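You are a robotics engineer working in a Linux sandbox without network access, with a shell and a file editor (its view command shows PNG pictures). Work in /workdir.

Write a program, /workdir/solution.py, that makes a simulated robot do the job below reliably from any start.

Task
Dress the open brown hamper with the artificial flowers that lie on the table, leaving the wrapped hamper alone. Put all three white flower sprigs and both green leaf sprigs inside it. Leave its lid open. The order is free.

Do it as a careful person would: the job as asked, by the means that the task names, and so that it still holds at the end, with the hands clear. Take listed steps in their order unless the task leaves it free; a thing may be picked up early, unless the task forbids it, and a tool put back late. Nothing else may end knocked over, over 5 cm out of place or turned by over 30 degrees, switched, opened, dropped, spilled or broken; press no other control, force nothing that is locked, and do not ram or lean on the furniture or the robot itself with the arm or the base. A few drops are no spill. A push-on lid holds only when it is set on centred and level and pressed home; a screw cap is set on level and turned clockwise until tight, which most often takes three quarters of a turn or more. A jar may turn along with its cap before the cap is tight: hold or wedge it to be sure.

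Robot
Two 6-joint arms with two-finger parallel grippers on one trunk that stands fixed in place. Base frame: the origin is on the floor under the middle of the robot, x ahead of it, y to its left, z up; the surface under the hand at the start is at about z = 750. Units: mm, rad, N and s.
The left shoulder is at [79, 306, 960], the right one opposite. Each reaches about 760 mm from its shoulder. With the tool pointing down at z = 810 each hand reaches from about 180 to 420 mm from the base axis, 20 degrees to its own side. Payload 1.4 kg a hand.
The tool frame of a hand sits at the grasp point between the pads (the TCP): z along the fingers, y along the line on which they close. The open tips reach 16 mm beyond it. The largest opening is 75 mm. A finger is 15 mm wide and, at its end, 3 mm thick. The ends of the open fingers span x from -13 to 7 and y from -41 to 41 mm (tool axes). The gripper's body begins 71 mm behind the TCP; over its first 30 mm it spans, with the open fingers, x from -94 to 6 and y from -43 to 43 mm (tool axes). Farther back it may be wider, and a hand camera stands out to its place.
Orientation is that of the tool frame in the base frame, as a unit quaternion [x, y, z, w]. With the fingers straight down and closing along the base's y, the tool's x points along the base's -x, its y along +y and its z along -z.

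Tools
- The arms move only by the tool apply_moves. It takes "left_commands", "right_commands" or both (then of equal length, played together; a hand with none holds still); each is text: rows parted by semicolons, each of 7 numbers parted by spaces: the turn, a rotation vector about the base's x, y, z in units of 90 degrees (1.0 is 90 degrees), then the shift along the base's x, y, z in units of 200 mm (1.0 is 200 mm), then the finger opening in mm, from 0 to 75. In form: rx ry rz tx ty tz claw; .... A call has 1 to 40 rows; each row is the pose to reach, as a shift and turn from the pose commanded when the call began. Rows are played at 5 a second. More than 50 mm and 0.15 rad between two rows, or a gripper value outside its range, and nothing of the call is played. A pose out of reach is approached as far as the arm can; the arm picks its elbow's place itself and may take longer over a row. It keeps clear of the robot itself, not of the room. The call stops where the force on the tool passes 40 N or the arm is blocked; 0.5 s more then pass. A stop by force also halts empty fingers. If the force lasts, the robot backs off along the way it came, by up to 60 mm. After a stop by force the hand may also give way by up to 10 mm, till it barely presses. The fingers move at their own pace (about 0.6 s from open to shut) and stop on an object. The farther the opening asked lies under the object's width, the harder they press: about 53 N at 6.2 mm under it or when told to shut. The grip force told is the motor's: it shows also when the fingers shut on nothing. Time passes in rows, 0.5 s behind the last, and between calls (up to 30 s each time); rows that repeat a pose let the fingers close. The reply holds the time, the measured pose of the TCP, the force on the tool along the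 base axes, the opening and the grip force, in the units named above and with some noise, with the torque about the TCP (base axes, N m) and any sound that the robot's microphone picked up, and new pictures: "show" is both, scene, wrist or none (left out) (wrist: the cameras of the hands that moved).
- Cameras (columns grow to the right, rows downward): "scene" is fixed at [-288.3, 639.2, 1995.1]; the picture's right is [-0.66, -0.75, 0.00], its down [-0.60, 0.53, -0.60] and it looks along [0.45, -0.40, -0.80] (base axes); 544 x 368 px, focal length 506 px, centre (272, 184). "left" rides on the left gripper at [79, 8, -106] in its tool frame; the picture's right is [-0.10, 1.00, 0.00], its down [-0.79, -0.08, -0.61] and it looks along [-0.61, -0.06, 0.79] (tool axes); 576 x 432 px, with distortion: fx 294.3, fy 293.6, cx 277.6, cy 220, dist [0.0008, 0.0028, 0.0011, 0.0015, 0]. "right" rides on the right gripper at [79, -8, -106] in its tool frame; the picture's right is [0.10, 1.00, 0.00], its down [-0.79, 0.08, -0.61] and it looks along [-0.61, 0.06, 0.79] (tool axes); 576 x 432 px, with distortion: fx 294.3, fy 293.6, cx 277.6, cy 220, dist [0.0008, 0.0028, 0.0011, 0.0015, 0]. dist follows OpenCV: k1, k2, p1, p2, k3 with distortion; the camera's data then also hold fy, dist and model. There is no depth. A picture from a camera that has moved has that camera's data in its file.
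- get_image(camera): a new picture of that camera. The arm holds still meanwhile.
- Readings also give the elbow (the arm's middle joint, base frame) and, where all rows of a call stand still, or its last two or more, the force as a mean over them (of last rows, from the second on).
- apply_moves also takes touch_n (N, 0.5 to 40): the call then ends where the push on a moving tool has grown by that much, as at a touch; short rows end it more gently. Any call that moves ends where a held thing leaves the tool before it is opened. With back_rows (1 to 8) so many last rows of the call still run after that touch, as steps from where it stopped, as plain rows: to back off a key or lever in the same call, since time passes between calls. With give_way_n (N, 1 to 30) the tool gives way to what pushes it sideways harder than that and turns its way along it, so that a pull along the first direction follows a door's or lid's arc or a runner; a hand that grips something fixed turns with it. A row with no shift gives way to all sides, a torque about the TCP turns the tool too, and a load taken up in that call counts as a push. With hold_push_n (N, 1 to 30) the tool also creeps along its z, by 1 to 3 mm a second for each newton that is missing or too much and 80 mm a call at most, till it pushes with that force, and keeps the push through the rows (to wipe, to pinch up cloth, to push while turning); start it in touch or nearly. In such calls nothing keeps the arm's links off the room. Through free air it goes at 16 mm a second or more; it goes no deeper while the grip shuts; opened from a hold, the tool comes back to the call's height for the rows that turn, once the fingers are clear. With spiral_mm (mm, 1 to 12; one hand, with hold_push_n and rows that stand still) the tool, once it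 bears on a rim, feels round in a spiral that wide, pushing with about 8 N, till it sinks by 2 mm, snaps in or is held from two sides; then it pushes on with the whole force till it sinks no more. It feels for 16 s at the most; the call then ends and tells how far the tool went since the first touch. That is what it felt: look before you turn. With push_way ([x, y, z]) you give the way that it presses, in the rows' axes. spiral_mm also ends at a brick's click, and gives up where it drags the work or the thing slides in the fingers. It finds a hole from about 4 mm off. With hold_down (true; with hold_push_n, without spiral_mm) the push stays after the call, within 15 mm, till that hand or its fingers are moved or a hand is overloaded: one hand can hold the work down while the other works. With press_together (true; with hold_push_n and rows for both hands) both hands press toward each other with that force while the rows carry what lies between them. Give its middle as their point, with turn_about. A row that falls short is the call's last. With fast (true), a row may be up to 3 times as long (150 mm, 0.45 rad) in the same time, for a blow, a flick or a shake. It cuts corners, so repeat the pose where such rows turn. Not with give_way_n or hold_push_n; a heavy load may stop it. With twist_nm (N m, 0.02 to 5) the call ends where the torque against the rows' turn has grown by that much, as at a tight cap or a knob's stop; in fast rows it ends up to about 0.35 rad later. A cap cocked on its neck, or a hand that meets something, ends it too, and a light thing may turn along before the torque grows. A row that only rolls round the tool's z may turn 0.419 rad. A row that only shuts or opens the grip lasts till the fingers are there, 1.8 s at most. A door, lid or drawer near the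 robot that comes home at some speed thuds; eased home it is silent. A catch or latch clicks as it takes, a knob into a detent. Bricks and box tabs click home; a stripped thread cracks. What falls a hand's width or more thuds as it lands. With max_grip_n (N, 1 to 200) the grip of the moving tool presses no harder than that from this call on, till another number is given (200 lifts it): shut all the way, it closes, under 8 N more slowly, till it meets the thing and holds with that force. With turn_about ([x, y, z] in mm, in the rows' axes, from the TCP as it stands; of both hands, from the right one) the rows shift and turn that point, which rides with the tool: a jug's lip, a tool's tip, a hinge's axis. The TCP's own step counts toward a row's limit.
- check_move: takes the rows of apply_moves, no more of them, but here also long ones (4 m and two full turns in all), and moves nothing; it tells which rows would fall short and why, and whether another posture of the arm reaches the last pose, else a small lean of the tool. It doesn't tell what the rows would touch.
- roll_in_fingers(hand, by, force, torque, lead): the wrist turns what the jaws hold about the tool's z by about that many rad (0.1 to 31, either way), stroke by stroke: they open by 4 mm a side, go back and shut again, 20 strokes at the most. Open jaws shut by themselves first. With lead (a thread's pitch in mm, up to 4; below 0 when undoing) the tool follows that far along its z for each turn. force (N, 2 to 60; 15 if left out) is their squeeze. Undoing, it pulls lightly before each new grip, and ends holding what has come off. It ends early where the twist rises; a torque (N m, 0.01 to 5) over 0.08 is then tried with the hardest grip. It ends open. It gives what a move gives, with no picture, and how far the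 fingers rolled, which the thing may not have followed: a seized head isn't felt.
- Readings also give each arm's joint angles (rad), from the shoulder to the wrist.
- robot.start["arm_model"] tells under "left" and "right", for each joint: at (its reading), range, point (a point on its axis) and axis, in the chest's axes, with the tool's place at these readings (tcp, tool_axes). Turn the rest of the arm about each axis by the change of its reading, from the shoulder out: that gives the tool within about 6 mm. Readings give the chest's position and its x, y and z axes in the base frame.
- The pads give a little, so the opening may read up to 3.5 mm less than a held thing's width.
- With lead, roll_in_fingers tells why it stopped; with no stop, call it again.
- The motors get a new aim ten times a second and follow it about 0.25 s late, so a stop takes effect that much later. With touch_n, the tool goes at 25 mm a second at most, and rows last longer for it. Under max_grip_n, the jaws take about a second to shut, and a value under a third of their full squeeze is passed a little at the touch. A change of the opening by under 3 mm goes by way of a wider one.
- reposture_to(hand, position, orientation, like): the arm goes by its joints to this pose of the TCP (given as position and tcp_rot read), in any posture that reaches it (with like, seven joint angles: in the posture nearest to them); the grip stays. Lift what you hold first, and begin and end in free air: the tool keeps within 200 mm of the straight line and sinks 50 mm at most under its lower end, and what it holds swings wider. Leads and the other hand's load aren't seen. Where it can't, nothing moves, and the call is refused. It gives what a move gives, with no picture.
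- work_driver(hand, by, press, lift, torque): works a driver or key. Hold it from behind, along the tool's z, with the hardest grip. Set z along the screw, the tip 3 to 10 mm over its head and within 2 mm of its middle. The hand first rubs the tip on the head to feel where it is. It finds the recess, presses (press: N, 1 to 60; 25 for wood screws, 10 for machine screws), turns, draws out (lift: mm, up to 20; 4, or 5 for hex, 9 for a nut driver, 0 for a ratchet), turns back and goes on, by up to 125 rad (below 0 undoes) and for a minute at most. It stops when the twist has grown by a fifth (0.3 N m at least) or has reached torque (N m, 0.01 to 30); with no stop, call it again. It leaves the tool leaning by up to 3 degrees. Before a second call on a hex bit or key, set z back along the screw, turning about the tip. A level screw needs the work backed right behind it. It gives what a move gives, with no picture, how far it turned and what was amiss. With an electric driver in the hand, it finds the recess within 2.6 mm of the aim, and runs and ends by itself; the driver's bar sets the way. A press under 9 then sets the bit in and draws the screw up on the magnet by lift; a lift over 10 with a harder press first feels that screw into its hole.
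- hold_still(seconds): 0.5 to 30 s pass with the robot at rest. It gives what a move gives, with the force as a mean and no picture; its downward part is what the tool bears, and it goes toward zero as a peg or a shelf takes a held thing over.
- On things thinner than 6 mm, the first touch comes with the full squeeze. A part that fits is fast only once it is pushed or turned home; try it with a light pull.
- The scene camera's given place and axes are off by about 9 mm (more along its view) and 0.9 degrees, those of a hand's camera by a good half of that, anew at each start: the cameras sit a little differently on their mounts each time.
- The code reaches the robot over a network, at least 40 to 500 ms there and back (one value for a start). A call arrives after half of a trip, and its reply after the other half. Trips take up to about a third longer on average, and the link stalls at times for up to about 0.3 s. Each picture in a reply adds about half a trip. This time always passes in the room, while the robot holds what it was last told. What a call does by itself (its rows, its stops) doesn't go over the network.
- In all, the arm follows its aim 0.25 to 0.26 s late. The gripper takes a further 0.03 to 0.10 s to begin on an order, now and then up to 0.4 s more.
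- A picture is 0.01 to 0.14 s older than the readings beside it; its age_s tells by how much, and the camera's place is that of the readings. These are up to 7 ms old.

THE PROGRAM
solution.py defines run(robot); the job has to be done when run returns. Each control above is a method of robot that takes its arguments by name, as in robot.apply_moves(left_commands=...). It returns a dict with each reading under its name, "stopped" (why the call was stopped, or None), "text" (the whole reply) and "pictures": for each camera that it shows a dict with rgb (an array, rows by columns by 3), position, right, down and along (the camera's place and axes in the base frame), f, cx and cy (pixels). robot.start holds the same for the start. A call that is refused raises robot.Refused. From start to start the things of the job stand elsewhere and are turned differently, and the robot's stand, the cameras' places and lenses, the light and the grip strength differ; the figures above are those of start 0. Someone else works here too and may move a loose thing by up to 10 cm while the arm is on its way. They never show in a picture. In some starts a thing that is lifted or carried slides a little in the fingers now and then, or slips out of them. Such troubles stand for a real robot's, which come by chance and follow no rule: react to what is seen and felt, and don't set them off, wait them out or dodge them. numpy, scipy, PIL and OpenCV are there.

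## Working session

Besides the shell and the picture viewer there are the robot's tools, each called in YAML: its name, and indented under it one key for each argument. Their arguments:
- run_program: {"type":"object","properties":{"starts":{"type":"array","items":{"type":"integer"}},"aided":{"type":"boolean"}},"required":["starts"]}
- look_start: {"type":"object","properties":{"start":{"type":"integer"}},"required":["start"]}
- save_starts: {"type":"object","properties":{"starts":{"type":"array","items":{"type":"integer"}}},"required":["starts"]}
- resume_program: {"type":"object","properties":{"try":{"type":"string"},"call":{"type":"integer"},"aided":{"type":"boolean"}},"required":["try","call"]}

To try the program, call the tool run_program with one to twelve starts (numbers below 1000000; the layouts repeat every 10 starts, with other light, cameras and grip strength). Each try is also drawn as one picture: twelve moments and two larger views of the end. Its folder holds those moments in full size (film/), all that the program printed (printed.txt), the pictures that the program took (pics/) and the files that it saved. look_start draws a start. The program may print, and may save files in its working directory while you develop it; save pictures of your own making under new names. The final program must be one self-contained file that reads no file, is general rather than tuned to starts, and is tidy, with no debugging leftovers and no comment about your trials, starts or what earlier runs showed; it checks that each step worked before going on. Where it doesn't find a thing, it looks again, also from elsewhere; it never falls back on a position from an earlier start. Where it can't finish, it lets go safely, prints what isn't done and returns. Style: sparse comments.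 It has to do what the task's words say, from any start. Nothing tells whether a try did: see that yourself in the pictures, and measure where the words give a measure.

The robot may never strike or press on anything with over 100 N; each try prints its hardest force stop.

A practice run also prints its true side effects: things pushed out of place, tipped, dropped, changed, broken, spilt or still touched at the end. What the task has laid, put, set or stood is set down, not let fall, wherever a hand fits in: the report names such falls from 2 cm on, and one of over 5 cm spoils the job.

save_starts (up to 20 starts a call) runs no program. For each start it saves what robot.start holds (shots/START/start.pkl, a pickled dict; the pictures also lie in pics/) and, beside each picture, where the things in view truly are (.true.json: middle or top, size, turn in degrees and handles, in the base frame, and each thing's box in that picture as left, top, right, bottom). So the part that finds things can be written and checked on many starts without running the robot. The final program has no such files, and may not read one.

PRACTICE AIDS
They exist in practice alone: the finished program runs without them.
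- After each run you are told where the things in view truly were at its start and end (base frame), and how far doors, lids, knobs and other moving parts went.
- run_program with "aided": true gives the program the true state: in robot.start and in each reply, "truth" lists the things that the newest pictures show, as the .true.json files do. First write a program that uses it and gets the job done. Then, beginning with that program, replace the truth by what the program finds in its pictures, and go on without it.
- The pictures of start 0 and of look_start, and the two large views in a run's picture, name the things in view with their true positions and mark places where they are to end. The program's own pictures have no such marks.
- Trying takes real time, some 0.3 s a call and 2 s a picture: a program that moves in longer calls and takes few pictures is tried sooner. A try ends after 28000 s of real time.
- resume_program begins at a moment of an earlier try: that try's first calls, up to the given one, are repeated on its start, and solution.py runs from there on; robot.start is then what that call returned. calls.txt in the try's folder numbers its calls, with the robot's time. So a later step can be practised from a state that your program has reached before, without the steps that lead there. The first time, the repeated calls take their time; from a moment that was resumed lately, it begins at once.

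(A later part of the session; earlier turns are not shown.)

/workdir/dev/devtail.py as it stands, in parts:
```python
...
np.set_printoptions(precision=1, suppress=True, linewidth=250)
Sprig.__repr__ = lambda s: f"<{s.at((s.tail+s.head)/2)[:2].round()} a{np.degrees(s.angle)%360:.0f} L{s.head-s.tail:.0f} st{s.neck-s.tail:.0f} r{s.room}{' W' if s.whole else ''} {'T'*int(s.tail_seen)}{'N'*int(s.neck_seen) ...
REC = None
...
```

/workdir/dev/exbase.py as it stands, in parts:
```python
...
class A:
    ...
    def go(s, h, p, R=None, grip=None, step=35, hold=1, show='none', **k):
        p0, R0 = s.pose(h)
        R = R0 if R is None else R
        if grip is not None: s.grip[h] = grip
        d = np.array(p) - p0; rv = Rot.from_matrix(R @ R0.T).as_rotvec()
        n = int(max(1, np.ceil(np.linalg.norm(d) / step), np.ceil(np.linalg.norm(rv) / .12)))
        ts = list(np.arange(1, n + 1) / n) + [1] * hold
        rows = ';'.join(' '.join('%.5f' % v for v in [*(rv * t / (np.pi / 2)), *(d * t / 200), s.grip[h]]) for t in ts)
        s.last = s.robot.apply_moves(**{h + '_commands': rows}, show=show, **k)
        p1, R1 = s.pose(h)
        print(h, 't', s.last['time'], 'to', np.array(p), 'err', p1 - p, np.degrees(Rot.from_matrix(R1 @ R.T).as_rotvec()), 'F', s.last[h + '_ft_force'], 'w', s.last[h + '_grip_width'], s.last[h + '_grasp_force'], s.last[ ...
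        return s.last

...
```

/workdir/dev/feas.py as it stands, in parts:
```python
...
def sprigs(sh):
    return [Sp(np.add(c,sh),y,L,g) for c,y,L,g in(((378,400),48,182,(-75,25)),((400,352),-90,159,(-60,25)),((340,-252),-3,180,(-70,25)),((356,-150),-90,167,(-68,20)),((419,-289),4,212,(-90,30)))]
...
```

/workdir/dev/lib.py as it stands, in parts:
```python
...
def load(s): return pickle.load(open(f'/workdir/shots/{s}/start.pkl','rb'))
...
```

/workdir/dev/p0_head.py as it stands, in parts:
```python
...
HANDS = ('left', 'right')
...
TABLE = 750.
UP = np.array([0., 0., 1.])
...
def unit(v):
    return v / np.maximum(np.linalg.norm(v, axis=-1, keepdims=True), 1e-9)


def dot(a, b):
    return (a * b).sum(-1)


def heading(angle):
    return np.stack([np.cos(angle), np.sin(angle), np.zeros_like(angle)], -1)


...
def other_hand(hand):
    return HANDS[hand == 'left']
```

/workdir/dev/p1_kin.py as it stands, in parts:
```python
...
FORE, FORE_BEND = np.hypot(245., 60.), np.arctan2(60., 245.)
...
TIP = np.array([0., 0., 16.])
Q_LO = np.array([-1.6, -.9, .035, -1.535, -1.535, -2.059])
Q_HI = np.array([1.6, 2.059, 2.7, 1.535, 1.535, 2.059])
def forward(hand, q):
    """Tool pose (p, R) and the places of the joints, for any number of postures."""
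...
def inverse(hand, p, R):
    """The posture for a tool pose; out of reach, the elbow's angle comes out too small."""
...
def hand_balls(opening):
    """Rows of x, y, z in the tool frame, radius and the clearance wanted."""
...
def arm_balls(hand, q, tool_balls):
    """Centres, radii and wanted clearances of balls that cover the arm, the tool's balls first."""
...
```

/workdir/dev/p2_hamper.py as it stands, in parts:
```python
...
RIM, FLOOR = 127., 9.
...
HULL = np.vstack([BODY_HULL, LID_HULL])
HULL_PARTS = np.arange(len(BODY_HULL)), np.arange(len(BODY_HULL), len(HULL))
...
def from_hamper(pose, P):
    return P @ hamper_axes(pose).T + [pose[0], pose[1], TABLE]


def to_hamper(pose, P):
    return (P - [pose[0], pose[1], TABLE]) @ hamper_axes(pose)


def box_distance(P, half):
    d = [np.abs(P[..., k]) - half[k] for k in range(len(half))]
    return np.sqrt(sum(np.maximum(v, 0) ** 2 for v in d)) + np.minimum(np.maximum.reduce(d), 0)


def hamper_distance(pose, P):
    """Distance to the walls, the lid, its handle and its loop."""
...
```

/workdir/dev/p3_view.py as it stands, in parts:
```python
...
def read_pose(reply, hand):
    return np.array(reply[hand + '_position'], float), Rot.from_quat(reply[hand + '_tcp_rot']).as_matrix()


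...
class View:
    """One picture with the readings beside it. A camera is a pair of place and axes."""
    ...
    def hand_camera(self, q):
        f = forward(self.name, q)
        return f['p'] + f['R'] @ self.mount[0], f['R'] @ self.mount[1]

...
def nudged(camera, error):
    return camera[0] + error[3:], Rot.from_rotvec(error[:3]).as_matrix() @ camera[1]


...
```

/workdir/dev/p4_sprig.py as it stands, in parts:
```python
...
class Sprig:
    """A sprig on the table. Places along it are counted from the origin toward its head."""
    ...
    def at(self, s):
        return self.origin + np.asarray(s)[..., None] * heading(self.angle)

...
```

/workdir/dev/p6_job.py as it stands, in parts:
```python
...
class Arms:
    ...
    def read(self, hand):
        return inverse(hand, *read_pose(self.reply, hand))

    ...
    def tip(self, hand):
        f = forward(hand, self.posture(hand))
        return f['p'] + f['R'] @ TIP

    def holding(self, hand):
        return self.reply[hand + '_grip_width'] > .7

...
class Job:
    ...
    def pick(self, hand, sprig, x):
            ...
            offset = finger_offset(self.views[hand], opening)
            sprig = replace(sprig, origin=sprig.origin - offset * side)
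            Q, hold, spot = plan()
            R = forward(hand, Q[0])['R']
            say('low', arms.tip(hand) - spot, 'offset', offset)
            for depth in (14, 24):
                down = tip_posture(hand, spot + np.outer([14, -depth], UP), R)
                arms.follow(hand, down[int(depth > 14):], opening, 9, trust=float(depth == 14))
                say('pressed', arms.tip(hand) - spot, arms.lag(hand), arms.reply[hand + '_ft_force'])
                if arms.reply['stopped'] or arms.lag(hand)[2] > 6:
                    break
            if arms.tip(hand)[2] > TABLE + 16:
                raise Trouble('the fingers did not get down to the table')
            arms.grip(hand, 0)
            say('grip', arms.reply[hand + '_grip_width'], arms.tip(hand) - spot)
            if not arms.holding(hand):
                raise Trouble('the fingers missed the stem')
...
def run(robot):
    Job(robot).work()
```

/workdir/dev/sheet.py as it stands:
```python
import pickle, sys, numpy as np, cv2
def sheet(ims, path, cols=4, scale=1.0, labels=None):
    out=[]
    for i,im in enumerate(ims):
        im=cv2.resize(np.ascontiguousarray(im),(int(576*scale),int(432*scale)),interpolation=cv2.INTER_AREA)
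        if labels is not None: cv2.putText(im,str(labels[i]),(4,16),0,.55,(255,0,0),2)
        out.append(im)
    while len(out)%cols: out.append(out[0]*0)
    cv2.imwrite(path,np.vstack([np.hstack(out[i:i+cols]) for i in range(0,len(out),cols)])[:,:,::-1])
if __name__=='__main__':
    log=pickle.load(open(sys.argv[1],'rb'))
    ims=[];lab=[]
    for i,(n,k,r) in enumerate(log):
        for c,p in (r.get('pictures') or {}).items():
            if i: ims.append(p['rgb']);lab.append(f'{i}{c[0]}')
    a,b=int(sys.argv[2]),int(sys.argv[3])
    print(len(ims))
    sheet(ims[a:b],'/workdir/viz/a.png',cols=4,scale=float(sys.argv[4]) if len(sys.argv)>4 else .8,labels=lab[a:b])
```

```bash
cd /workdir/dev; cat > mock.py <<'EOF'
"""A crude stand-in for the robot, to try the program's logic on other layouts."""
import pickle,sys,time,copy,traceback,glob,io,contextlib
exec('\n\n'.join(open(f).read() for f in sorted(glob.glob('/workdir/dev/p[0-9]_*.py'))))
np.set_printoptions(precision=1,suppress=True,linewidth=250)
Sprig.__repr__ = lambda s: f"<{s.at((s.tail+s.head)/2)[:2].round()} a{np.degrees(s.angle)%360:.0f} L{s.head-s.tail:.0f} st{s.neck-s.tail:.0f} r{s.room}{' W' if s.whole else ''} {'T'*int(s.tail_seen)}{'N'*int(s.neck_seen)}>"
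from sheet import sheet
HP={0:(304,102,-169),1:(398,138,-153),2:(400,134,-177),3:(453,121,93),4:(422,-1,-27),5:(467,49,-145),6:(453,45,-166),7:(445,81,-122),8:(391,136,-161),9:(423,13,-154)}
SH={0:(0,0),1:(50,0),2:(50,0),3:(50,50),4:(100,-50),5:(150,0),6:(150,0),7:(100,-50),8:(50,0),9:(100,-50)}
TS=(((378,400),48,182,127,1),((400,352),-90,159,120,1),((340,-252),-3,180,135,1),((356,-150),-90,167,128,0),((419,-289),4,212,160,0))
BOXES=dict(organiser=((525,270,750),(720,440,1050)),wrapped=((520,-330,750),(720,-80,930)),tin=((455,-510,750),(535,-430,860)),jar=((460,-590,750),(530,-520,855)))
class Refused(Exception): pass
class Mock:
    Refused=Refused
    def __init__(s,layout,seed,hamper=None,events=()):
        s.rng=np.random.default_rng(seed); s.tmpl=pickle.load(open(f'/workdir/shots/{layout}/start.pkl','rb'))
        s.sh=np.r_[SH[layout%10],0]; h=hamper or HP[layout%10]; s.hamper=np.array([h[0],h[1],np.radians(h[2])],float)
        s.sprigs=[]
        for c,y,L,st,w in TS:
            a=np.radians(y-90); s.sprigs.append(dict(tail=np.r_[c,TABLE+3]+s.sh-heading(a)*L/2,way=heading(a),L=L,st=st,white=w,state='table'))
        s.dq={h:np.radians(s.rng.normal(size=6)*[.5,.5,.5,1.2,1.2,1.2]) for h in HANDS}
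        s.cmd={h:read_pose(s.tmpl,h) for h in HANDS}; s.q={h:inverse(h,*s.cmd[h]) for h in HANDS}
        s.open={h:75. for h in HANDS}; s.held={h:None for h in HANDS}; s.t=0; s.n=0; s.pics=[]; s.worst={}; s.events=list(events); s.falls=[]
        s.V={n:View(s.tmpl,n) for n in('scene',)+HANDS}; s.serr=s.rng.normal(size=6)*([.008]*3+[5]*3)
        s.slack=np.radians([.25,.45,.5,.5,.6,.6]); s.start=s.reply(('scene',)+HANDS,None)
    def true(s,h): return s.q[h]+s.dq[h]
    def render(s,name):
        v=s.V[name]; cam=nudged(v.given,s.serr) if name=='scene' else v.hand_camera(s.true(name))
        im=np.full((v.size[1],v.size[0],3),110,np.uint8)
        def poly(P,col):
            P=np.asarray(P,float); d=(P-cam[0])@cam[1][:,2]; f,b=P[d>25],P[d<=25]
            if not len(f): return
            if len(b):
                t=((d[d>25]-25)[:,None]/(d[d>25][:,None]-d[d<=25][None]))[...,None]; f=np.vstack([f,(f[:,None]+t*(b[None]-f[:,None])).reshape(-1,3)])
            l=(f-cam[0])@cam[1]; uv=l[:,:2]/l[:,2:]*v.focal+v.centre
            cv2.fillConvexPoly(im,cv2.convexHull((uv*4).astype(np.int32)),col,cv2.LINE_AA,2)
        def box(lo,hi): return np.array([[x,y,z] for x in(lo[0],hi[0]) for y in(lo[1],hi[1]) for z in(lo[2],hi[2])])+s.sh
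        def ball(c,r,col):
            l=(c-cam[0])@cam[1]
            if l[2]>40: cv2.circle(im,tuple(((l[:2]/l[2]*v.focal+v.centre)*4).astype(int).tolist()),int(4*r*v.focal[0]/l[2]),col,-1,cv2.LINE_AA,2)
        def sprig(p):
            side=unit(np.cross(p['way'],UP)); up=np.cross(side,p['way'])
            def rod(a,b,r): poly([e+r*(np.cos(k)*side+np.sin(k)*up) for e in(a,b) for k in np.arange(6)*1.047],(62,92,48))
            n=p['tail']+p['way']*p['st']; rod(p['tail'],n,2.3)
            for y in((-11,11) if p['white'] else (0,)):
                c=p['tail']+p['way']*(p['L']-11)+side*y+up*5; rod(n,c,.7); ball(c,11,(62,100,40))
                if p['white']: ball(c+up*3,7,(200,205,210))
        poly(box((190,-900,750),(950,640,750)),(195,195,195))
        for p in s.sprigs:
            if p['state']=='table': sprig(p)
        poly(box(*BOXES['wrapped']),(160,135,118)); poly(box(*BOXES['tin']),(200,110,150)); poly(box(*BOXES['organiser']),(185,185,190))
        for part in HULL_PARTS: poly(from_hamper(s.hamper,HULL[part]),(140,88,50))
        for p in s.sprigs:
            if p['state']=='in':
                e=to_hamper(s.hamper,cam[0]); m=to_hamper(s.hamper,p['tail']+p['way']*p['L']/2); c=m+(e-m)*(RIM-m[2])/(e[2]-m[2])
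                if e[2]<RIM or (abs(c[0])<85 and abs(c[1])<130): sprig(p)
            elif p['state']!='table': sprig(p)
        for h in HANDS:
            if h==name:
                f=forward(h,s.true(h)); w=s.open[h]/2
                fi=np.array([[6,w,16],[-4,w,16],[6,w+3,16],[6,w,-71],[6,w+23,-60],[6,w+23,-71],[-94,w,-62]])
                for part in(fi,fi*[1,-1,1],np.array([[x,y,z] for x in(6,-94) for y in(-50,50) for z in(-66,-85)])): poly(f['p']+part@f['R'].T,(55,55,56))
            else:
                for c,r,_ in zip(*arm_balls(h,s.true(h),hand_balls(s.open[h]))): ball(c,r,(60,60,60))
        im=(cv2.GaussianBlur(im,(0,0),.6)+s.rng.normal(size=im.shape)*2).clip(0,255).astype(np.uint8)
        g=v.given if name=='scene' else v.hand_camera(s.q[name])
        pic=dict(s.tmpl['pictures'][name]); pic.update(rgb=im,position=g[0],right=g[1][:,0],down=g[1][:,1],along=g[1][:,2]); s.pics.append((f'{s.n}{name[0]}',im))
        return pic
    def reply(s,cams,stopped):
        r=dict(time=s.t,stopped=stopped,text='',pictures={c:s.render(c) for c in cams})
        for h in HANDS:
            f=forward(h,s.q[h]); r.update({h+'_position':f['p'],h+'_tcp_rot':Rot.from_matrix(f['R']).as_quat(),h+'_grip_width':s.open[h],h+'_ft_force':np.zeros(3),h+'_grasp_force':0})
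        return r
    def drop(s,h):
        p=s.held[h][0]; s.held[h]=None; m=p['tail']+p['way']*p['L']/2; l=to_hamper(s.hamper,m)
        inside=abs(l[0])<85 and abs(l[1])<130; z=TABLE+3+FLOOR*inside; s.falls.append(round(m[2]-z))
        p['way']=unit(p['way']*[1,1,0]); m[2]=z; p['tail']=m-p['way']*p['L']/2; p['state']='in' if inside else 'table'
    def apply_moves(s,left_commands=None,right_commands=None,show='none',touch_n=None,**k):
        s.n+=1; stopped=None
        rows={h:np.array([[float(v) for v in r.split()] for r in t.split(';')]) for h,t in zip(HANDS,(left_commands,right_commands)) if t}
        for h,R in rows.items():
            Z=np.vstack([np.zeros(7),R]); assert len(R)<=40 and (R[:,6]>=0).all() and (R[:,6]<=75).all()
            r=Rot.from_rotvec(Z[:,:3]*np.pi/2)
            if np.linalg.norm(np.diff(Z[:,3:6],axis=0),axis=1).max()*200>50 or (r[1:]*r[:-1].inv()).magnitude().max()>.15: raise Refused('row too long')
        c0=dict(s.cmd)
        for i in range(len(next(iter(rows.values())))):
            for h,R in rows.items():
                row=R[i]; old=s.cmd[h]; s.cmd[h]=c0[h][0]+row[3:6]*200,Rot.from_rotvec(row[:3]*np.pi/2).as_matrix()@c0[h][1]
                s.t+=max(.2,np.linalg.norm(s.cmd[h][0]-old[0])/25 if touch_n else 0)/len(rows)
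                aim=inverse(h,*s.cmd[h]); s.worst['joint']=min(s.worst.get('joint',9),round(float(min((aim-Q_LO).min(),(Q_HI-aim).min(),aim[2]-FORE_BEND))*100))
                s.q[h]=np.clip(np.clip(s.q[h],aim-s.slack,aim+s.slack),Q_LO,Q_HI)
                f=forward(h,s.true(h)); tip=f['p']+f['R']@TIP; l=to_hamper(s.hamper,tip); floor=TABLE+FLOOR*(abs(l[0])<85 and abs(l[1])<130)
                if tip[2]<floor:
                    s.q[h]=inverse(h,f['p']+UP*(floor-tip[2]),f['R'])-s.dq[h]; f=forward(h,s.true(h)); tip=f['p']+f['R']@TIP
                if s.held[h]:
                    p,t,w=s.held[h]; p['tail']=f['p']+f['R']@t; p['way']=f['R']@w
                    if row[6]>4: s.drop(h)
                if not s.held[h]:
                    new=np.clip(row[6],s.open[h]-25,s.open[h]+25)
                    if new<3<s.open[h]:
                        for p in s.sprigs:
                            a=dot(tip-p['tail'],p['way']); d=(p['tail']+p['way']*a-tip)@f['R']
                            if 0<a<p['st'] and abs(d[1])<s.wide/2-1 and -12<d[2]<1:
                                p['tail']=p['tail']-f['R'][:,1]*d[1]; p['state']='held'; s.held[h]=(p,(p['tail']-f['p'])@f['R'],p['way']@f['R']); new=2.7; break
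                    if new>=s.open[h]: s.wide=new
                    elif row[6]>3: s.wide=row[6]
                    s.open[h]=new
                C,r,_=arm_balls(h,s.true(h),hand_balls(s.open[h]))
                if s.held[h]:
                    p=s.held[h][0]; C=np.vstack([C,p['tail']+p['way']*np.linspace(0,p['L']-12,12)[:,None]]); r=np.r_[r,[2]*11,12]
                def note(k,d):
                    if d<s.worst.get(k,(999,))[0]: s.worst[k]=(round(float(d)),s.n)
                note('hamper',(hamper_distance(s.hamper,C)-r).min())
                for k,(lo,hi) in BOXES.items():
                    lo,hi=np.array(lo)+s.sh,np.array(hi)+s.sh; note(k,(box_distance(C-(lo+hi)/2,(hi-lo)/2)-r).min())
                C2,r2,_=arm_balls(other_hand(h),s.true(other_hand(h)),hand_balls(s.open[other_hand(h)])); note('arms',(np.linalg.norm(C[:,None]-C2,axis=-1)-r[:,None]-r2).min())
                for e in list(s.events):
                    res=e(s,h,tip)
                    if res: s.events.remove(e)
                    if isinstance(res,str): stopped=res
            if stopped: break
        s.t+=.9
        if stopped: say('STOP',stopped)
        return s.reply(dict(none=(),wrist=tuple(rows),scene=('scene',),both=('scene',)+tuple(rows))[show],stopped)
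def move_sprig(k,d,turn=0):
    def e(s,h,tip):
        p=s.sprigs[k]
        if p['state']=='table' and np.linalg.norm(tip-p['tail']-p['way']*p['L']/2)<d[2]:
            m=p['tail']+p['way']*p['L']/2+np.r_[d[:2],0]; p['way']=Rot.from_rotvec(UP*turn).apply(p['way']); p['tail']=m-p['way']*p['L']/2; say('EVENT moved sprig',k); return True
    return e
def move_hamper(d,k=0):
    def e(s,h,tip):
        if s.held[h] and sum(p['state']=='in' for p in s.sprigs)==k and tip[2]>TABLE+70:
            for p in s.sprigs:
                if p['state']=='in': p['tail']=p['tail']+np.r_[d[:2],0]
            s.hamper=s.hamper+d; say('EVENT moved hamper'); return True
    return e
def slip(k,z):
    def e(s,h,tip):
        if s.held[h] and sum(p['state']=='in' for p in s.sprigs)==k and tip[2]>TABLE+z:
            s.drop(h); s.open[h]=0; return 'held thing left'
    return e
M=None
def say(*a): print(f"[{M.n} t{M.t:.0f}]",*a)
def trial(layout,seed,hamper=None,events=(),quiet=False):
    global M
    M=Mock(layout,seed,hamper,events); t=time.time(); out=io.StringIO()
    with contextlib.redirect_stdout(out if quiet else sys.stdout):
        try: run(M)
        except Exception: traceback.print_exc()
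    extra=[l for l in out.getvalue().splitlines() if not l.startswith('[')]
    print('RESULT',layout,seed,hamper,[p['state'] for p in M.sprigs].count('in'),'t%.0f calls %d pics %d cpu %.0f'%(M.t,M.n,len(M.pics),time.time()-t),M.worst,'falls',M.falls,extra,flush=True)
    return M
if __name__=='__main__':
    for a in sys.argv[1:]: trial(int(a),int(a),quiet=len(sys.argv)>2)
    sheet([p for _,p in M.pics[:36]],'/workdir/viz/a.png',cols=6,scale=.5,labels=[l for l,_ in M.pics])
EOF
export OMP_NUM_THREADS=1 OPENBLAS_NUM_THREADS=1; python3 mock.py 0 2>&1 | cut -c1-260
```

```text
[0 t0] hamper [ 303.2  116.  -169.8] share 0.94 [array([ 0. ,  0.1,  0. , -0.4,  1. ,  0.3]), array([0., 0., 0., 0., 0., 0.])]
[0 t0] found [<[383. 406.] a317 L189 st130 r22 N>, <[401. 362.] a179 L162 st125 r22 W TN>]
[0 t0] found [<[ 409. -291.] a273 L220 st163 r22 W TN>, <[ 331. -252.] a267 L189 st118 r22 TN>, <[ 370. -148.] a178 L125 st122 r22 T>]
[0 t0] look left gain 0.80 cost -15.7
[3 t14] hamper [ 303.4  107.2 -169.4] share 0.99 [array([ 0.2,  0. , -0. ,  0.5, -0.1,  0.4]), array([0., 0., 0., 0., 0., 0.])]
[3 t14] found [<[ 413. -187.] a93 L108 st68 r22 TN>]
[3 t14] look left gain 0.99 cost -18.6
[4 t19] hamper [ 302.9  107.7 -169.6] share 0.95 [array([ 0.2,  0. , -0. ,  0.5, -0.1,  0.6]), array([0., 0., 0., 0., 0., 0.])]
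[4 t19] found [<[380. 401.] a317 L190 st134 r22 W TN>, <[399. 356.] a179 L163 st124 r22 TN>]
[4 t19] transfer left <[380. 401.] a317 L190 st134 r22 W TN> [85.1  1.2 -5.7 -3.2  1.6] cost 1.3 [ 0. -0.]
[6 t30] again [<[375. 403.] a317 L183 st135 r22 TN>, <[360. 353.] a184 L95 st44 r22 TN>] -> (array([-1.4, -1. ,  0. ]), np.float64(0.6908741526177747))
[7 t32] again [<[375. 405.] a317 L180 st137 r22 TN>, <[363. 356.] a176 L103 st52 r22 TN>] -> (array([-0.4,  0.9,  0. ]), np.float64(0.08644993806539249))
[7 t32] low [ 4.8  1.6 31.5] offset 0.0
[8 t34] pressed [ 0.9 -0.3 -1. ] [ 0.8 -0.2 13. ] [0. 0. 0.]
[9 t36] grip 2.7 [ 0.9 -0.3 -1. ]
[10 t39] place [-18.  -11.3 -18.1   0.9   0.    0.2   0. ] cost 0.0 crowding -0.00
[12 t50] hamper [ 303.2  105.4 -169.5] share 0.96 [array([ 0.2,  0.1,  0.2,  0.4, -0.5,  0.9]), array([0., 0., 0., 0., 0., 0.])]
[12 t50] place [-18.  -11.3 -18.1   0.9  -0.   -0.1   0. ] cost 0.0 crowding -0.00
[14 t58] down [ 1.5 -1.4 -0.5] [ 1.5 -1.4 -0.5] [0. 0. 0.] None
[16 t63] look left gain 0.99 cost -18.7
[18 t73] hamper [ 303.   105.4 -169.7] share 0.95 [array([ 0.2,  0.1,  0.2,  0.4, -0.5,  0.9]), array([0., 0., 0., 0., 0., 0.])]
[18 t73] found [<[382. 352.] a181 L134 st87 r22 W TN>]
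[18 t73] transfer left <[382. 352.] a181 L134 st87 r22 W TN> [100.    1.1   0.6   1.6   0.4] cost 1.1 [-0.   0.3]
[19 t78] again [<[398. 355.] a178 L162 st110 r22 W TN>] -> (array([7.7, 2.2, 0. ]), np.float64(-2.9382336209015043))
[20 t81] again [<[399. 353.] a180 L160 st126 r22 W TN>] -> (array([-16.1,  -1.2,   0. ]), np.float64(1.6465080937362724))
[20 t81] low [19.6  4.6 30.2] offset 0.5
[21 t83] pressed [ 0.7  1.  -0.1] [ 0.6  1.  13.9] [0. 0. 0.]
[22 t85] grip 2.7 [ 0.7  1.  -0.1]
[23 t87] place [11.4  6.5  2.1  0.7 -0.   0.1  0. ] cost 0.0 crowding -0.00
[25 t95] hamper [ 302.6  104.  -169.5] share 0.94 [array([ 0.2,  0.1,  0.2,  0.4, -0.7,  0.9]), array([0., 0., 0., 0., 0., 0.])]
[25 t95] place [11.3  5.   2.1  0.7 -0.  -0.1  0. ] cost 0.0 crowding -0.00
[27 t103] down [ 1.  -2.  -0.3] [ 1.  -2.  -0.2] [0. 0. 0.] None
[29 t108] look right gain 0.83 cost -16.0
[32 t123] hamper [ 302.7  102.7 -169.5] share 0.94 [array([ 0.1,  0.1,  0.2,  0.4, -0.7,  0.8]), array([ 0.3,  0.2,  0.1, -1.8, -0.3,  0.1])]
[32 t123] found [<[ 409. -149.] a178 L55 st32 r22 TN>]
[32 t123] look right gain 0.99 cost -19.3
[33 t129] hamper [ 302.5  102.9 -169.5] share 1.00 [array([ 0.1,  0.1,  0.2,  0.4, -0.7,  0.8]), array([ 0.4,  0.2,  0.1, -1.8, -0.3,  0.1])]
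[33 t129] found [<[ 417. -293.] a274 L222 st161 r22 W TN>, <[ 337. -254.] a266 L189 st133 r22 W TN>, <[ 356. -149.] a180 L168 st130 r22 W TN>]
[33 t129] transfer right <[ 417. -293.] a274 L222 st161 r22 W TN> [85.2  1.4  9.6 -6.   3. ] cost 1.7 [-0.   6.9]
[35 t137] again [<[ 414. -243.] a94 L205 st162 r22 W TN>, <[ 338. -283.] a269 L121 st79 r22 N>] -> (array([-0.1, -1. ,  0. ]), np.float64(0.17850007577833008))
[36 t140] again [<[ 414. -242.] a94 L206 st163 r22 W TN>, <[ 336. -284.] a265 L119 st54 r22 N>] -> (array([-0.1,  1. ,  0. ]), np.float64(-0.004756223980692801))
[36 t140] low [ 3.8  1.3 31.1] offset 0.0
[37 t142] pressed [ 0.6 -0.2 -1.5] [ 0.6 -0.2 12.6] [0. 0. 0.]
[38 t144] grip 2.7 [ 0.6 -0.2 -1.5]
[39 t146] place [-13.9  -2.3 -20.7   1.5  -0.5 -10.6   3.5] cost 0.5 crowding 0.07
[41 t157] hamper [ 303.1  102.8 -169.2] share 1.00 [array([ 0.1,  0.1,  0.2,  0.3, -0.7,  0.7]), array([ 0.4,  0.2,  0.1, -1.7, -0.4,  0. ])]
[41 t157] place [-13.9  -2.3 -20.7   1.5  -0.2 -10.6   2.8] cost 0.5 crowding 0.07
[43 t165] down [ 1.1  1.6 -0.1] [ 1.1  1.6 -0.1] [0. 0. 0.] None
[45 t170] look right gain 1.00 cost -19.4
[47 t180] hamper [ 303.1  102.8 -169.4] share 0.98 [array([ 0.1,  0.1,  0.2,  0.3, -0.7,  0.7]), array([ 0.5,  0.2,  0.2, -1.7, -0.4,  0.1])]
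[47 t180] found [<[ 353. -149.] a179 L171 st130 r22 W TN>, <[ 341. -204.] a267 L86 st76 r22 T>]
[47 t180] look right gain 0.97 cost -19.1
[48 t183] hamper [ 302.9  102.9 -169.6] share 1.00 [array([ 0.1,  0.1,  0.2,  0.3, -0.7,  0.7]), array([ 0.5,  0.2,  0.2, -1.7, -0.4,  0.1])]
[48 t183] found [<[ 336. -253.] a266 L185 st130 r22 W TN>, <[ 364. -150.] a180 L148 st129 r22 TN>]
[48 t183] transfer right <[ 336. -253.] a266 L185 st130 r22 W TN> [100.    0.7   2.1   0.2   1.8] cost 0.1 [-0.   0.4]
[49 t187] again [<[ 336. -267.] a266 L169 st120 r22 N>] -> (array([ -0. , -12.1,   0. ]), np.float64(0.08216296704408292))
[50 t190] again [<[ 337. -271.] a268 L169 st103 r22 N>] -> (array([ 1.6, 12.7,  0. ]), np.float64(2.0813925907399224))
[50 t190] low [  0.7 -13.   29.5] offset 0.0
[51 t192] pressed [ 1.1 -2.2 -0.1] [ 1.  -2.2 13.9] [0. 0. 0.]
[52 t194] grip 2.7 [ 1.1 -2.2 -0.1]
[53 t196] place [-38.3  -0.8  10.1   1.3  -1.  -13.2   3.1] cost 0.3 crowding 0.06
[55 t207] hamper [ 303.4  102.5 -169.4] share 0.98 [array([ 0.1,  0.1,  0.2,  0.3, -0.7,  0.7]), array([ 0.6,  0.2,  0.2, -1.7, -0.6,  0.2])]
[55 t207] place [-38.3  -0.8  10.1   1.3  -1.  -13.2   2.9] cost 0.3 crowding 0.06
[57 t215] down [0.6 2.1 0.4] [0.5 2.1 0.4] [0. 0. 0.] None
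[59 t220] look right gain 1.00 cost -19.1
[61 t231] hamper [ 303.1  102.7 -169.5] share 1.00 [array([ 0.1,  0.1,  0.2,  0.3, -0.7,  0.7]), array([ 0.6,  0.2,  0.2, -1.7, -0.6,  0.3])]
[61 t231] found [<[ 352. -150.] a180 L172 st130 r22 W TN>]
[61 t231] transfer right <[ 352. -150.] a180 L172 st130 r22 W TN> [76.2  1.7  8.3  3.2  2.2] cost 1.1 [-0.   0.1]
[62 t235] again [<[ 355. -150.] a180 L165 st130 r22 TN>] -> (array([-0.5, -0.5,  0. ]), np.float64(0.0760454708127821))
[63 t238] again [<[ 355. -151.] a180 L168 st130 r22 TN>] -> (array([ 1. , -0.4,  0. ]), np.float64(0.16581324846546439))
[63 t238] low [ 3.4  2.  30.6] offset 0.0
[64 t240] pressed [ 0.5  0.3 -0.7] [ 0.5  0.3 13.3] [0. 0. 0.]
[65 t241] grip 2.7 [ 0.5  0.3 -0.7]
[66 t244] place [  9.9 -19.7 -14.8   1.3   0.5  -0.3   4.1] cost 0.4 crowding -0.00
[68 t255] hamper [ 303.1  102.  -169.2] share 0.99 [array([ 0.1,  0.1,  0.2,  0.3, -0.7,  0.7]), array([ 0.6,  0.1,  0.2, -1.7, -0.6,  0.2])]
[68 t255] place [ 10.1 -18.6 -14.8   1.3   0.5  -0.3   3.8] cost 0.4 crowding 0.01
[70 t263] down [ 1.   1.7 -0.1] [ 1.   1.7 -0.1] [0. 0. 0.] None
5 of 5 sprigs are in the hamper
RESULT 0 0 None 5 t280 calls 74 pics 44 cpu 18 {'joint': 9, 'hamper': (-9, 24), 'organiser': (16, 20), 'wrapped': (30, 1), 'tin': (30, 39), 'jar': (109, 39), 'arms': (181, 69)} falls [0, 0, 1, 2, 1] []
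```

View /workdir/viz/a.png

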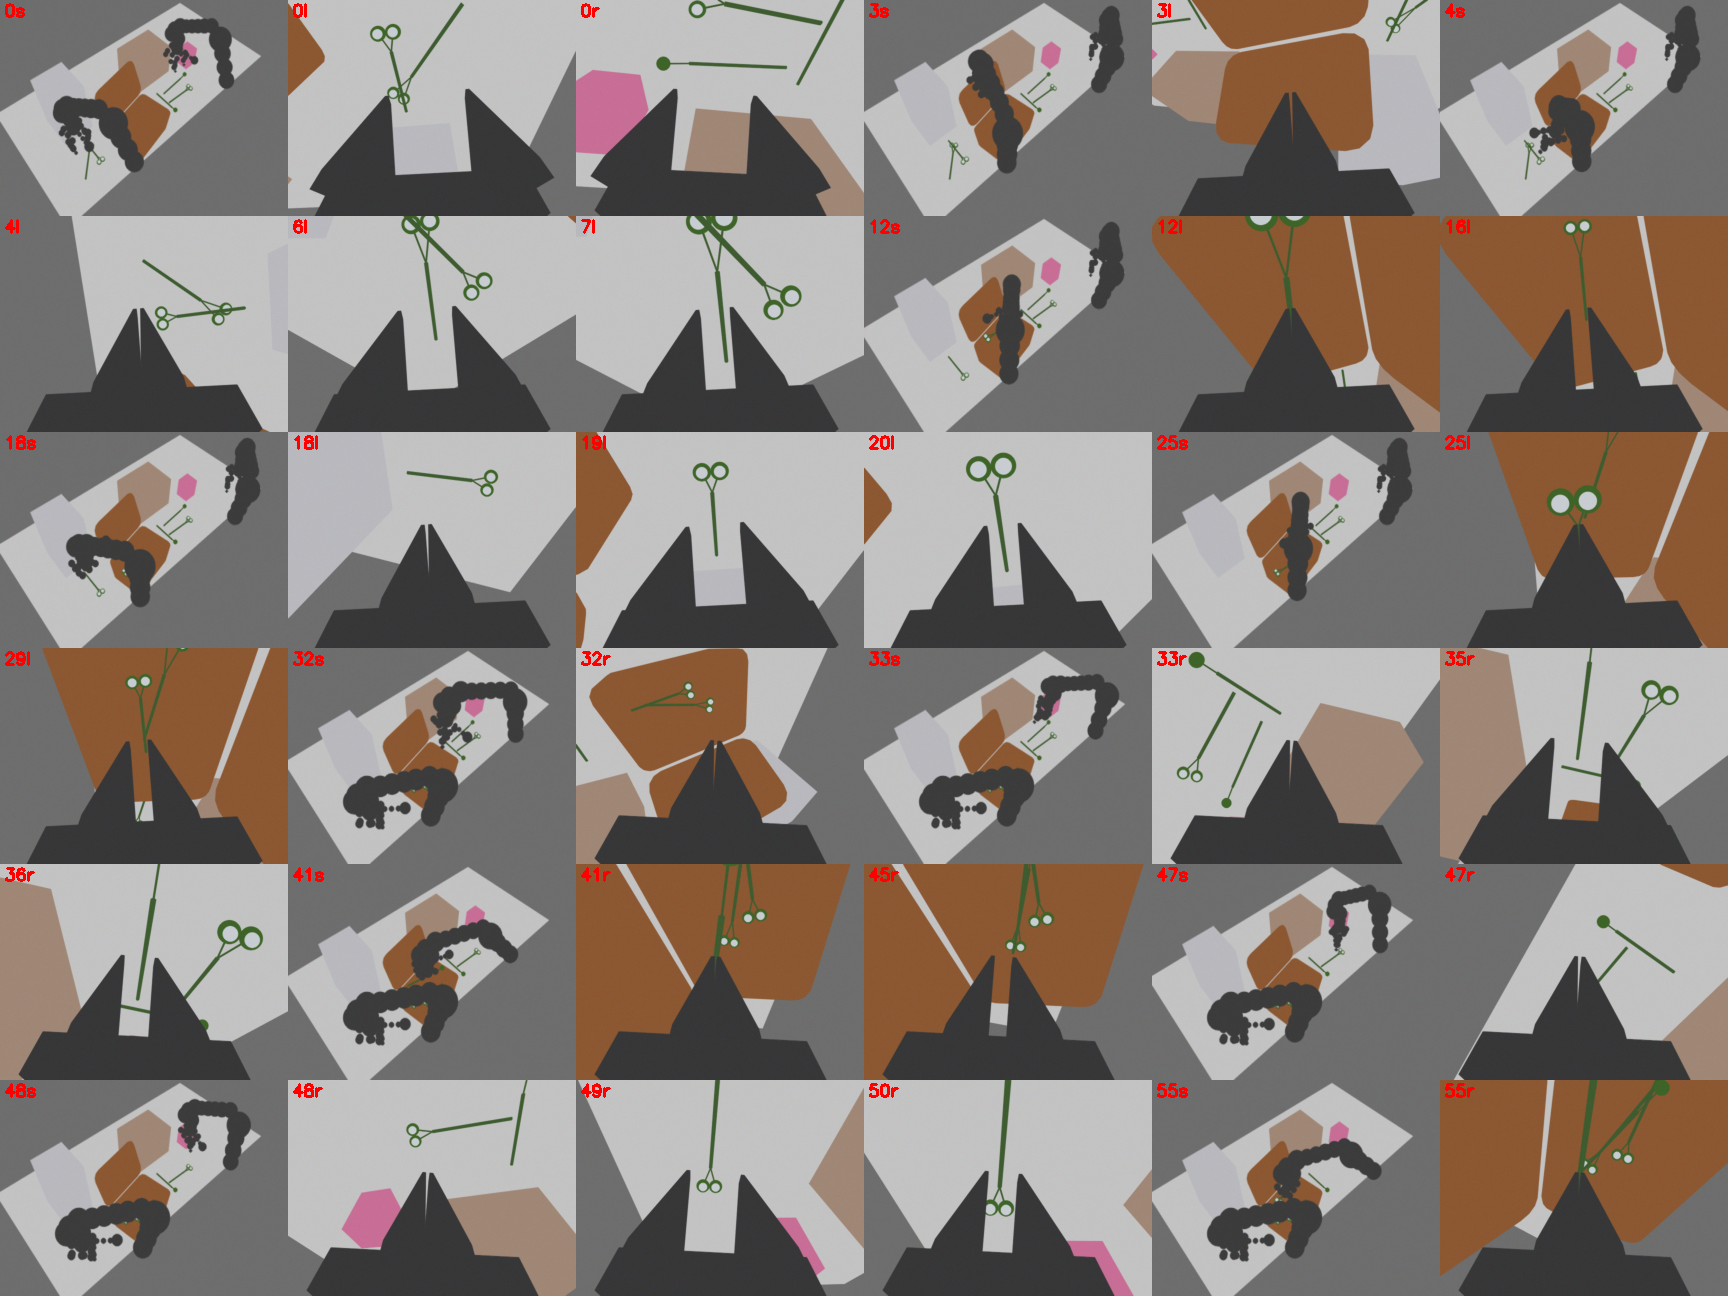

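run_program:
  starts: [0]

```text
start 0: the program ran to its end; ended at 288 s after 77 calls; force stops 0; side effects: none; picture: runs/004_start0/film.png
truly, at the start (base frame, mm): white flower sprig middle [378.0, 400.0, 757.0], turned 48.0 degrees; brown hamper middle [304.0, 102.0, 812.0], turned -169.0 degrees; white flower sprig middle [400.0, 352.0, 755.0], turned -90.0 degrees; white flower sprig middle [340.0, -252.0, 757.0], turned -3.0 degrees; leaf sprig middle [356.0, -150.0, 755.0], turned -90.0 degrees; leaf sprig middle [419.0, -289.0, 756.0], turned 4.0 degrees; tea tin lid middle [495.0, -470.0, 857.0], turned -90.0 degrees; large brocade gift tub middle [604.0, -308.0, 900.0], turned 7.0 degrees; lemon tart box middle [603.0, -254.0, 887.0], turned 5.0 degrees; tea tin middle [495.0, -470.0, 806.0], turned -90.0 degrees; sponge middle [520.0, 560.0, 766.0]; prayer mat case middle [605.0, -161.0, 954.0], turned 21.0 degrees; glue stick middle [600.0, 390.0, 1009.0], turned -90.0 degrees; lid middle [495.0, -555.0, 849.0], turned -90.0 degrees; orange marmalade jar middle [495.0, -555.0, 801.0], turned -90.0 degrees; small brocade gift tub middle [684.0, -316.0, 908.0], turned 8.0 degrees
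truly, at the end (base frame, mm): white flower sprig middle [317.0, 125.0, 764.0], turned -9.0 degrees; brown hamper middle [304.0, 102.0, 812.0], turned -169.0 degrees; white flower sprig middle [296.0, 78.0, 773.0], turned -162.0 degrees; white flower sprig middle [311.0, 114.0, 772.0], turned -164.0 degrees; leaf sprig middle [284.0, 95.0, 771.0], turned -6.0 degrees; tea tin lid middle [495.0, -470.0, 857.0], turned -90.0 degrees; lid middle [495.0, -555.0, 849.0], turned -90.0 degrees; tea tin middle [495.0, -470.0, 806.0], turned -90.0 degrees; orange marmalade jar middle [495.0, -555.0, 801.0], turned -90.0 degrees; lid middle [495.0, -640.0, 842.0], turned -90.0 degrees; honey jar middle [495.0, -640.0, 798.0], turned -90.0 degrees; brown hamper lid middle [436.0, 127.0, 971.0], turned to 110.0 degrees (shut 0.0, open 110.0); sponge middle [520.0, 560.0, 766.0]; glue stick middle [600.0, 390.0, 1009.0], turned -90.0 degrees; large brocade gift tub middle [604.0, -308.0, 900.0], turned 7.0 degrees
truly, parts that move: brown hamper lid turns from 0 (shut) to 110 (open) degrees: 110 at the start, 110 to 110 on the way, 110 at the end; spray bottle trigger turns from 0 (shut) to 20 (open) degrees: -0 at the start, -0 to -0 on the way, -0 at the end; packed hamper lid turns from 0 (shut) to 110 (open) degrees: 109.5 at the start, 109.5 to 109.5 on the way, 109.5 at the end
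    6.3] cost 0.3 crowding 0.01
[47 t177] down [-0.  2.  1.] [-0.2  2.   1. ] [0.2, 0.8, 1.2] None
[49 t182] look right gain 1.00 cost -19.1
[51 t192] hamper [ 303.8  103.  -169.4] share 0.95 [array([-0.6, -0.5,  0.5, -0.2,  2.4,  0.7]), array([-1.3,  1.5,  0.8,  1.7, -1.7,  0.4])]
[51 t192] found [<[ 343. -164.] a179 L167 st124 r22 W TN>, <[ 403. -227.] a273 L64 st47 r22 T>]
[51 t192] transfer right <[ 343. -164.] a179 L167 st124 r22 W TN> [76.8  1.1 13.8  3.2  2.3] cost 0.7 [-0.   2.7]
[52 t198] again [<[ 413. -291.] a275 L209 st159 r22 TN>, <[ 355. -155.] a179 L152 st125 r22 TN>] -> (array([3.6, 8.6, 0. ]), np.float64(-0.3999177316463291))
[53 t200] again [<[ 409. -260.] a96 L151 st140 r22 >, <[ 347. -154.] a179 L167 st125 r22 TN>] -> (array([-0.6,  1. ,  0. ]), np.float64(-0.15618916106047462))
[53 t200] low [ 1.2 -0.7 29.3] offset -1.0
[54 t202] pressed [ 2.6  1.2 -6. ] [2.3 1.3 8.1] [-1.7, -2.3, 11.4]
[55 t204] grip 2.7 [ 2.9 -6.9 -6.9]
[56 t206] place [-45.  -23.1  -6.3   1.8  -1.4 -17.3   0. ] cost 0.5 crowding 0.07
[58 t216] hamper [ 301.6  102.1 -169.9] share 0.87 [array([-0.8, -0.6,  0.6, -0.1,  2.4,  0.7]), array([-1.5,  1.6,  0.3,  1.9, -0.8,  0.6])]
[58 t216] place [-45.  -23.5  -6.3   1.8  -1.3 -17.3   0. ] cost 0.5 crowding 0.06
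[60 t224] down [0.9 3.3 6.5] [0.6 2.9 6.7] [-1.5, -2.8, 2.5] None
[62 t229] look right gain 1.00 cost -19.3
[64 t238] hamper [ 302.1  102.1 -169.7] share 0.95 [array([-0.8, -0.6,  0.6, -0.1,  2.4,  0.7]), array([-1.5,  1.6,  0.3,  1.9, -0.8,  0.6])]
[64 t238] found [<[ 411. -304.] a273 L218 st159 r22 W TN>]
[64 t238] transfer right <[ 411. -304.] a273 L218 st159 r22 W TN> [79.5  1.7  4.7 -5.4  0. ] cost 1.4 [-0.   2.2]
[65 t245] again [<[ 410. -290.] a272 L198 st152 r22 TN>] -> (array([0.2, 3.5, 0. ]), np.float64(-1.091152127669255))
[66 t248] again [<[ 407. -293.] a272 L200 st149 r22 TN>] -> (array([-2.5, -2. ,  0. ]), np.float64(-0.15878080019610913))
[66 t248] low [ 8.   2.5 33. ] offset -1.5
[67 t250] pressed [-0.1  1.2 -7.3] [-0.3  1.2  6.7] [-2.6, 1.4, 8.9]
[68 t251] grip 2.7 [-10.    0.3  -8.8]
[69 t254] place [ 15.3  -2.6 -18.6   1.2  -2.    0.7   6.2] cost 0.6 crowding 0.08
[71 t265] hamper [ 302.1  102.2 -169.7] share 0.91 [array([-0.9, -0.6,  0.6, -0.1,  2.4,  0.7]), array([-1.5,  1.6,  0.2,  2.5, -1.1,  0.7])]
[71 t265] place [ 15.3  -2.6 -18.6   1.2  -1.9   0.7   6. ] cost 0.6 crowding 0.08
[73 t273] down [0.3 1.4 5. ] [0.1 1.4 5. ] [-2.6, -3.4, 3.3] None
5 of 5 sprigs are in the hamper
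cpu 20.31913949
```

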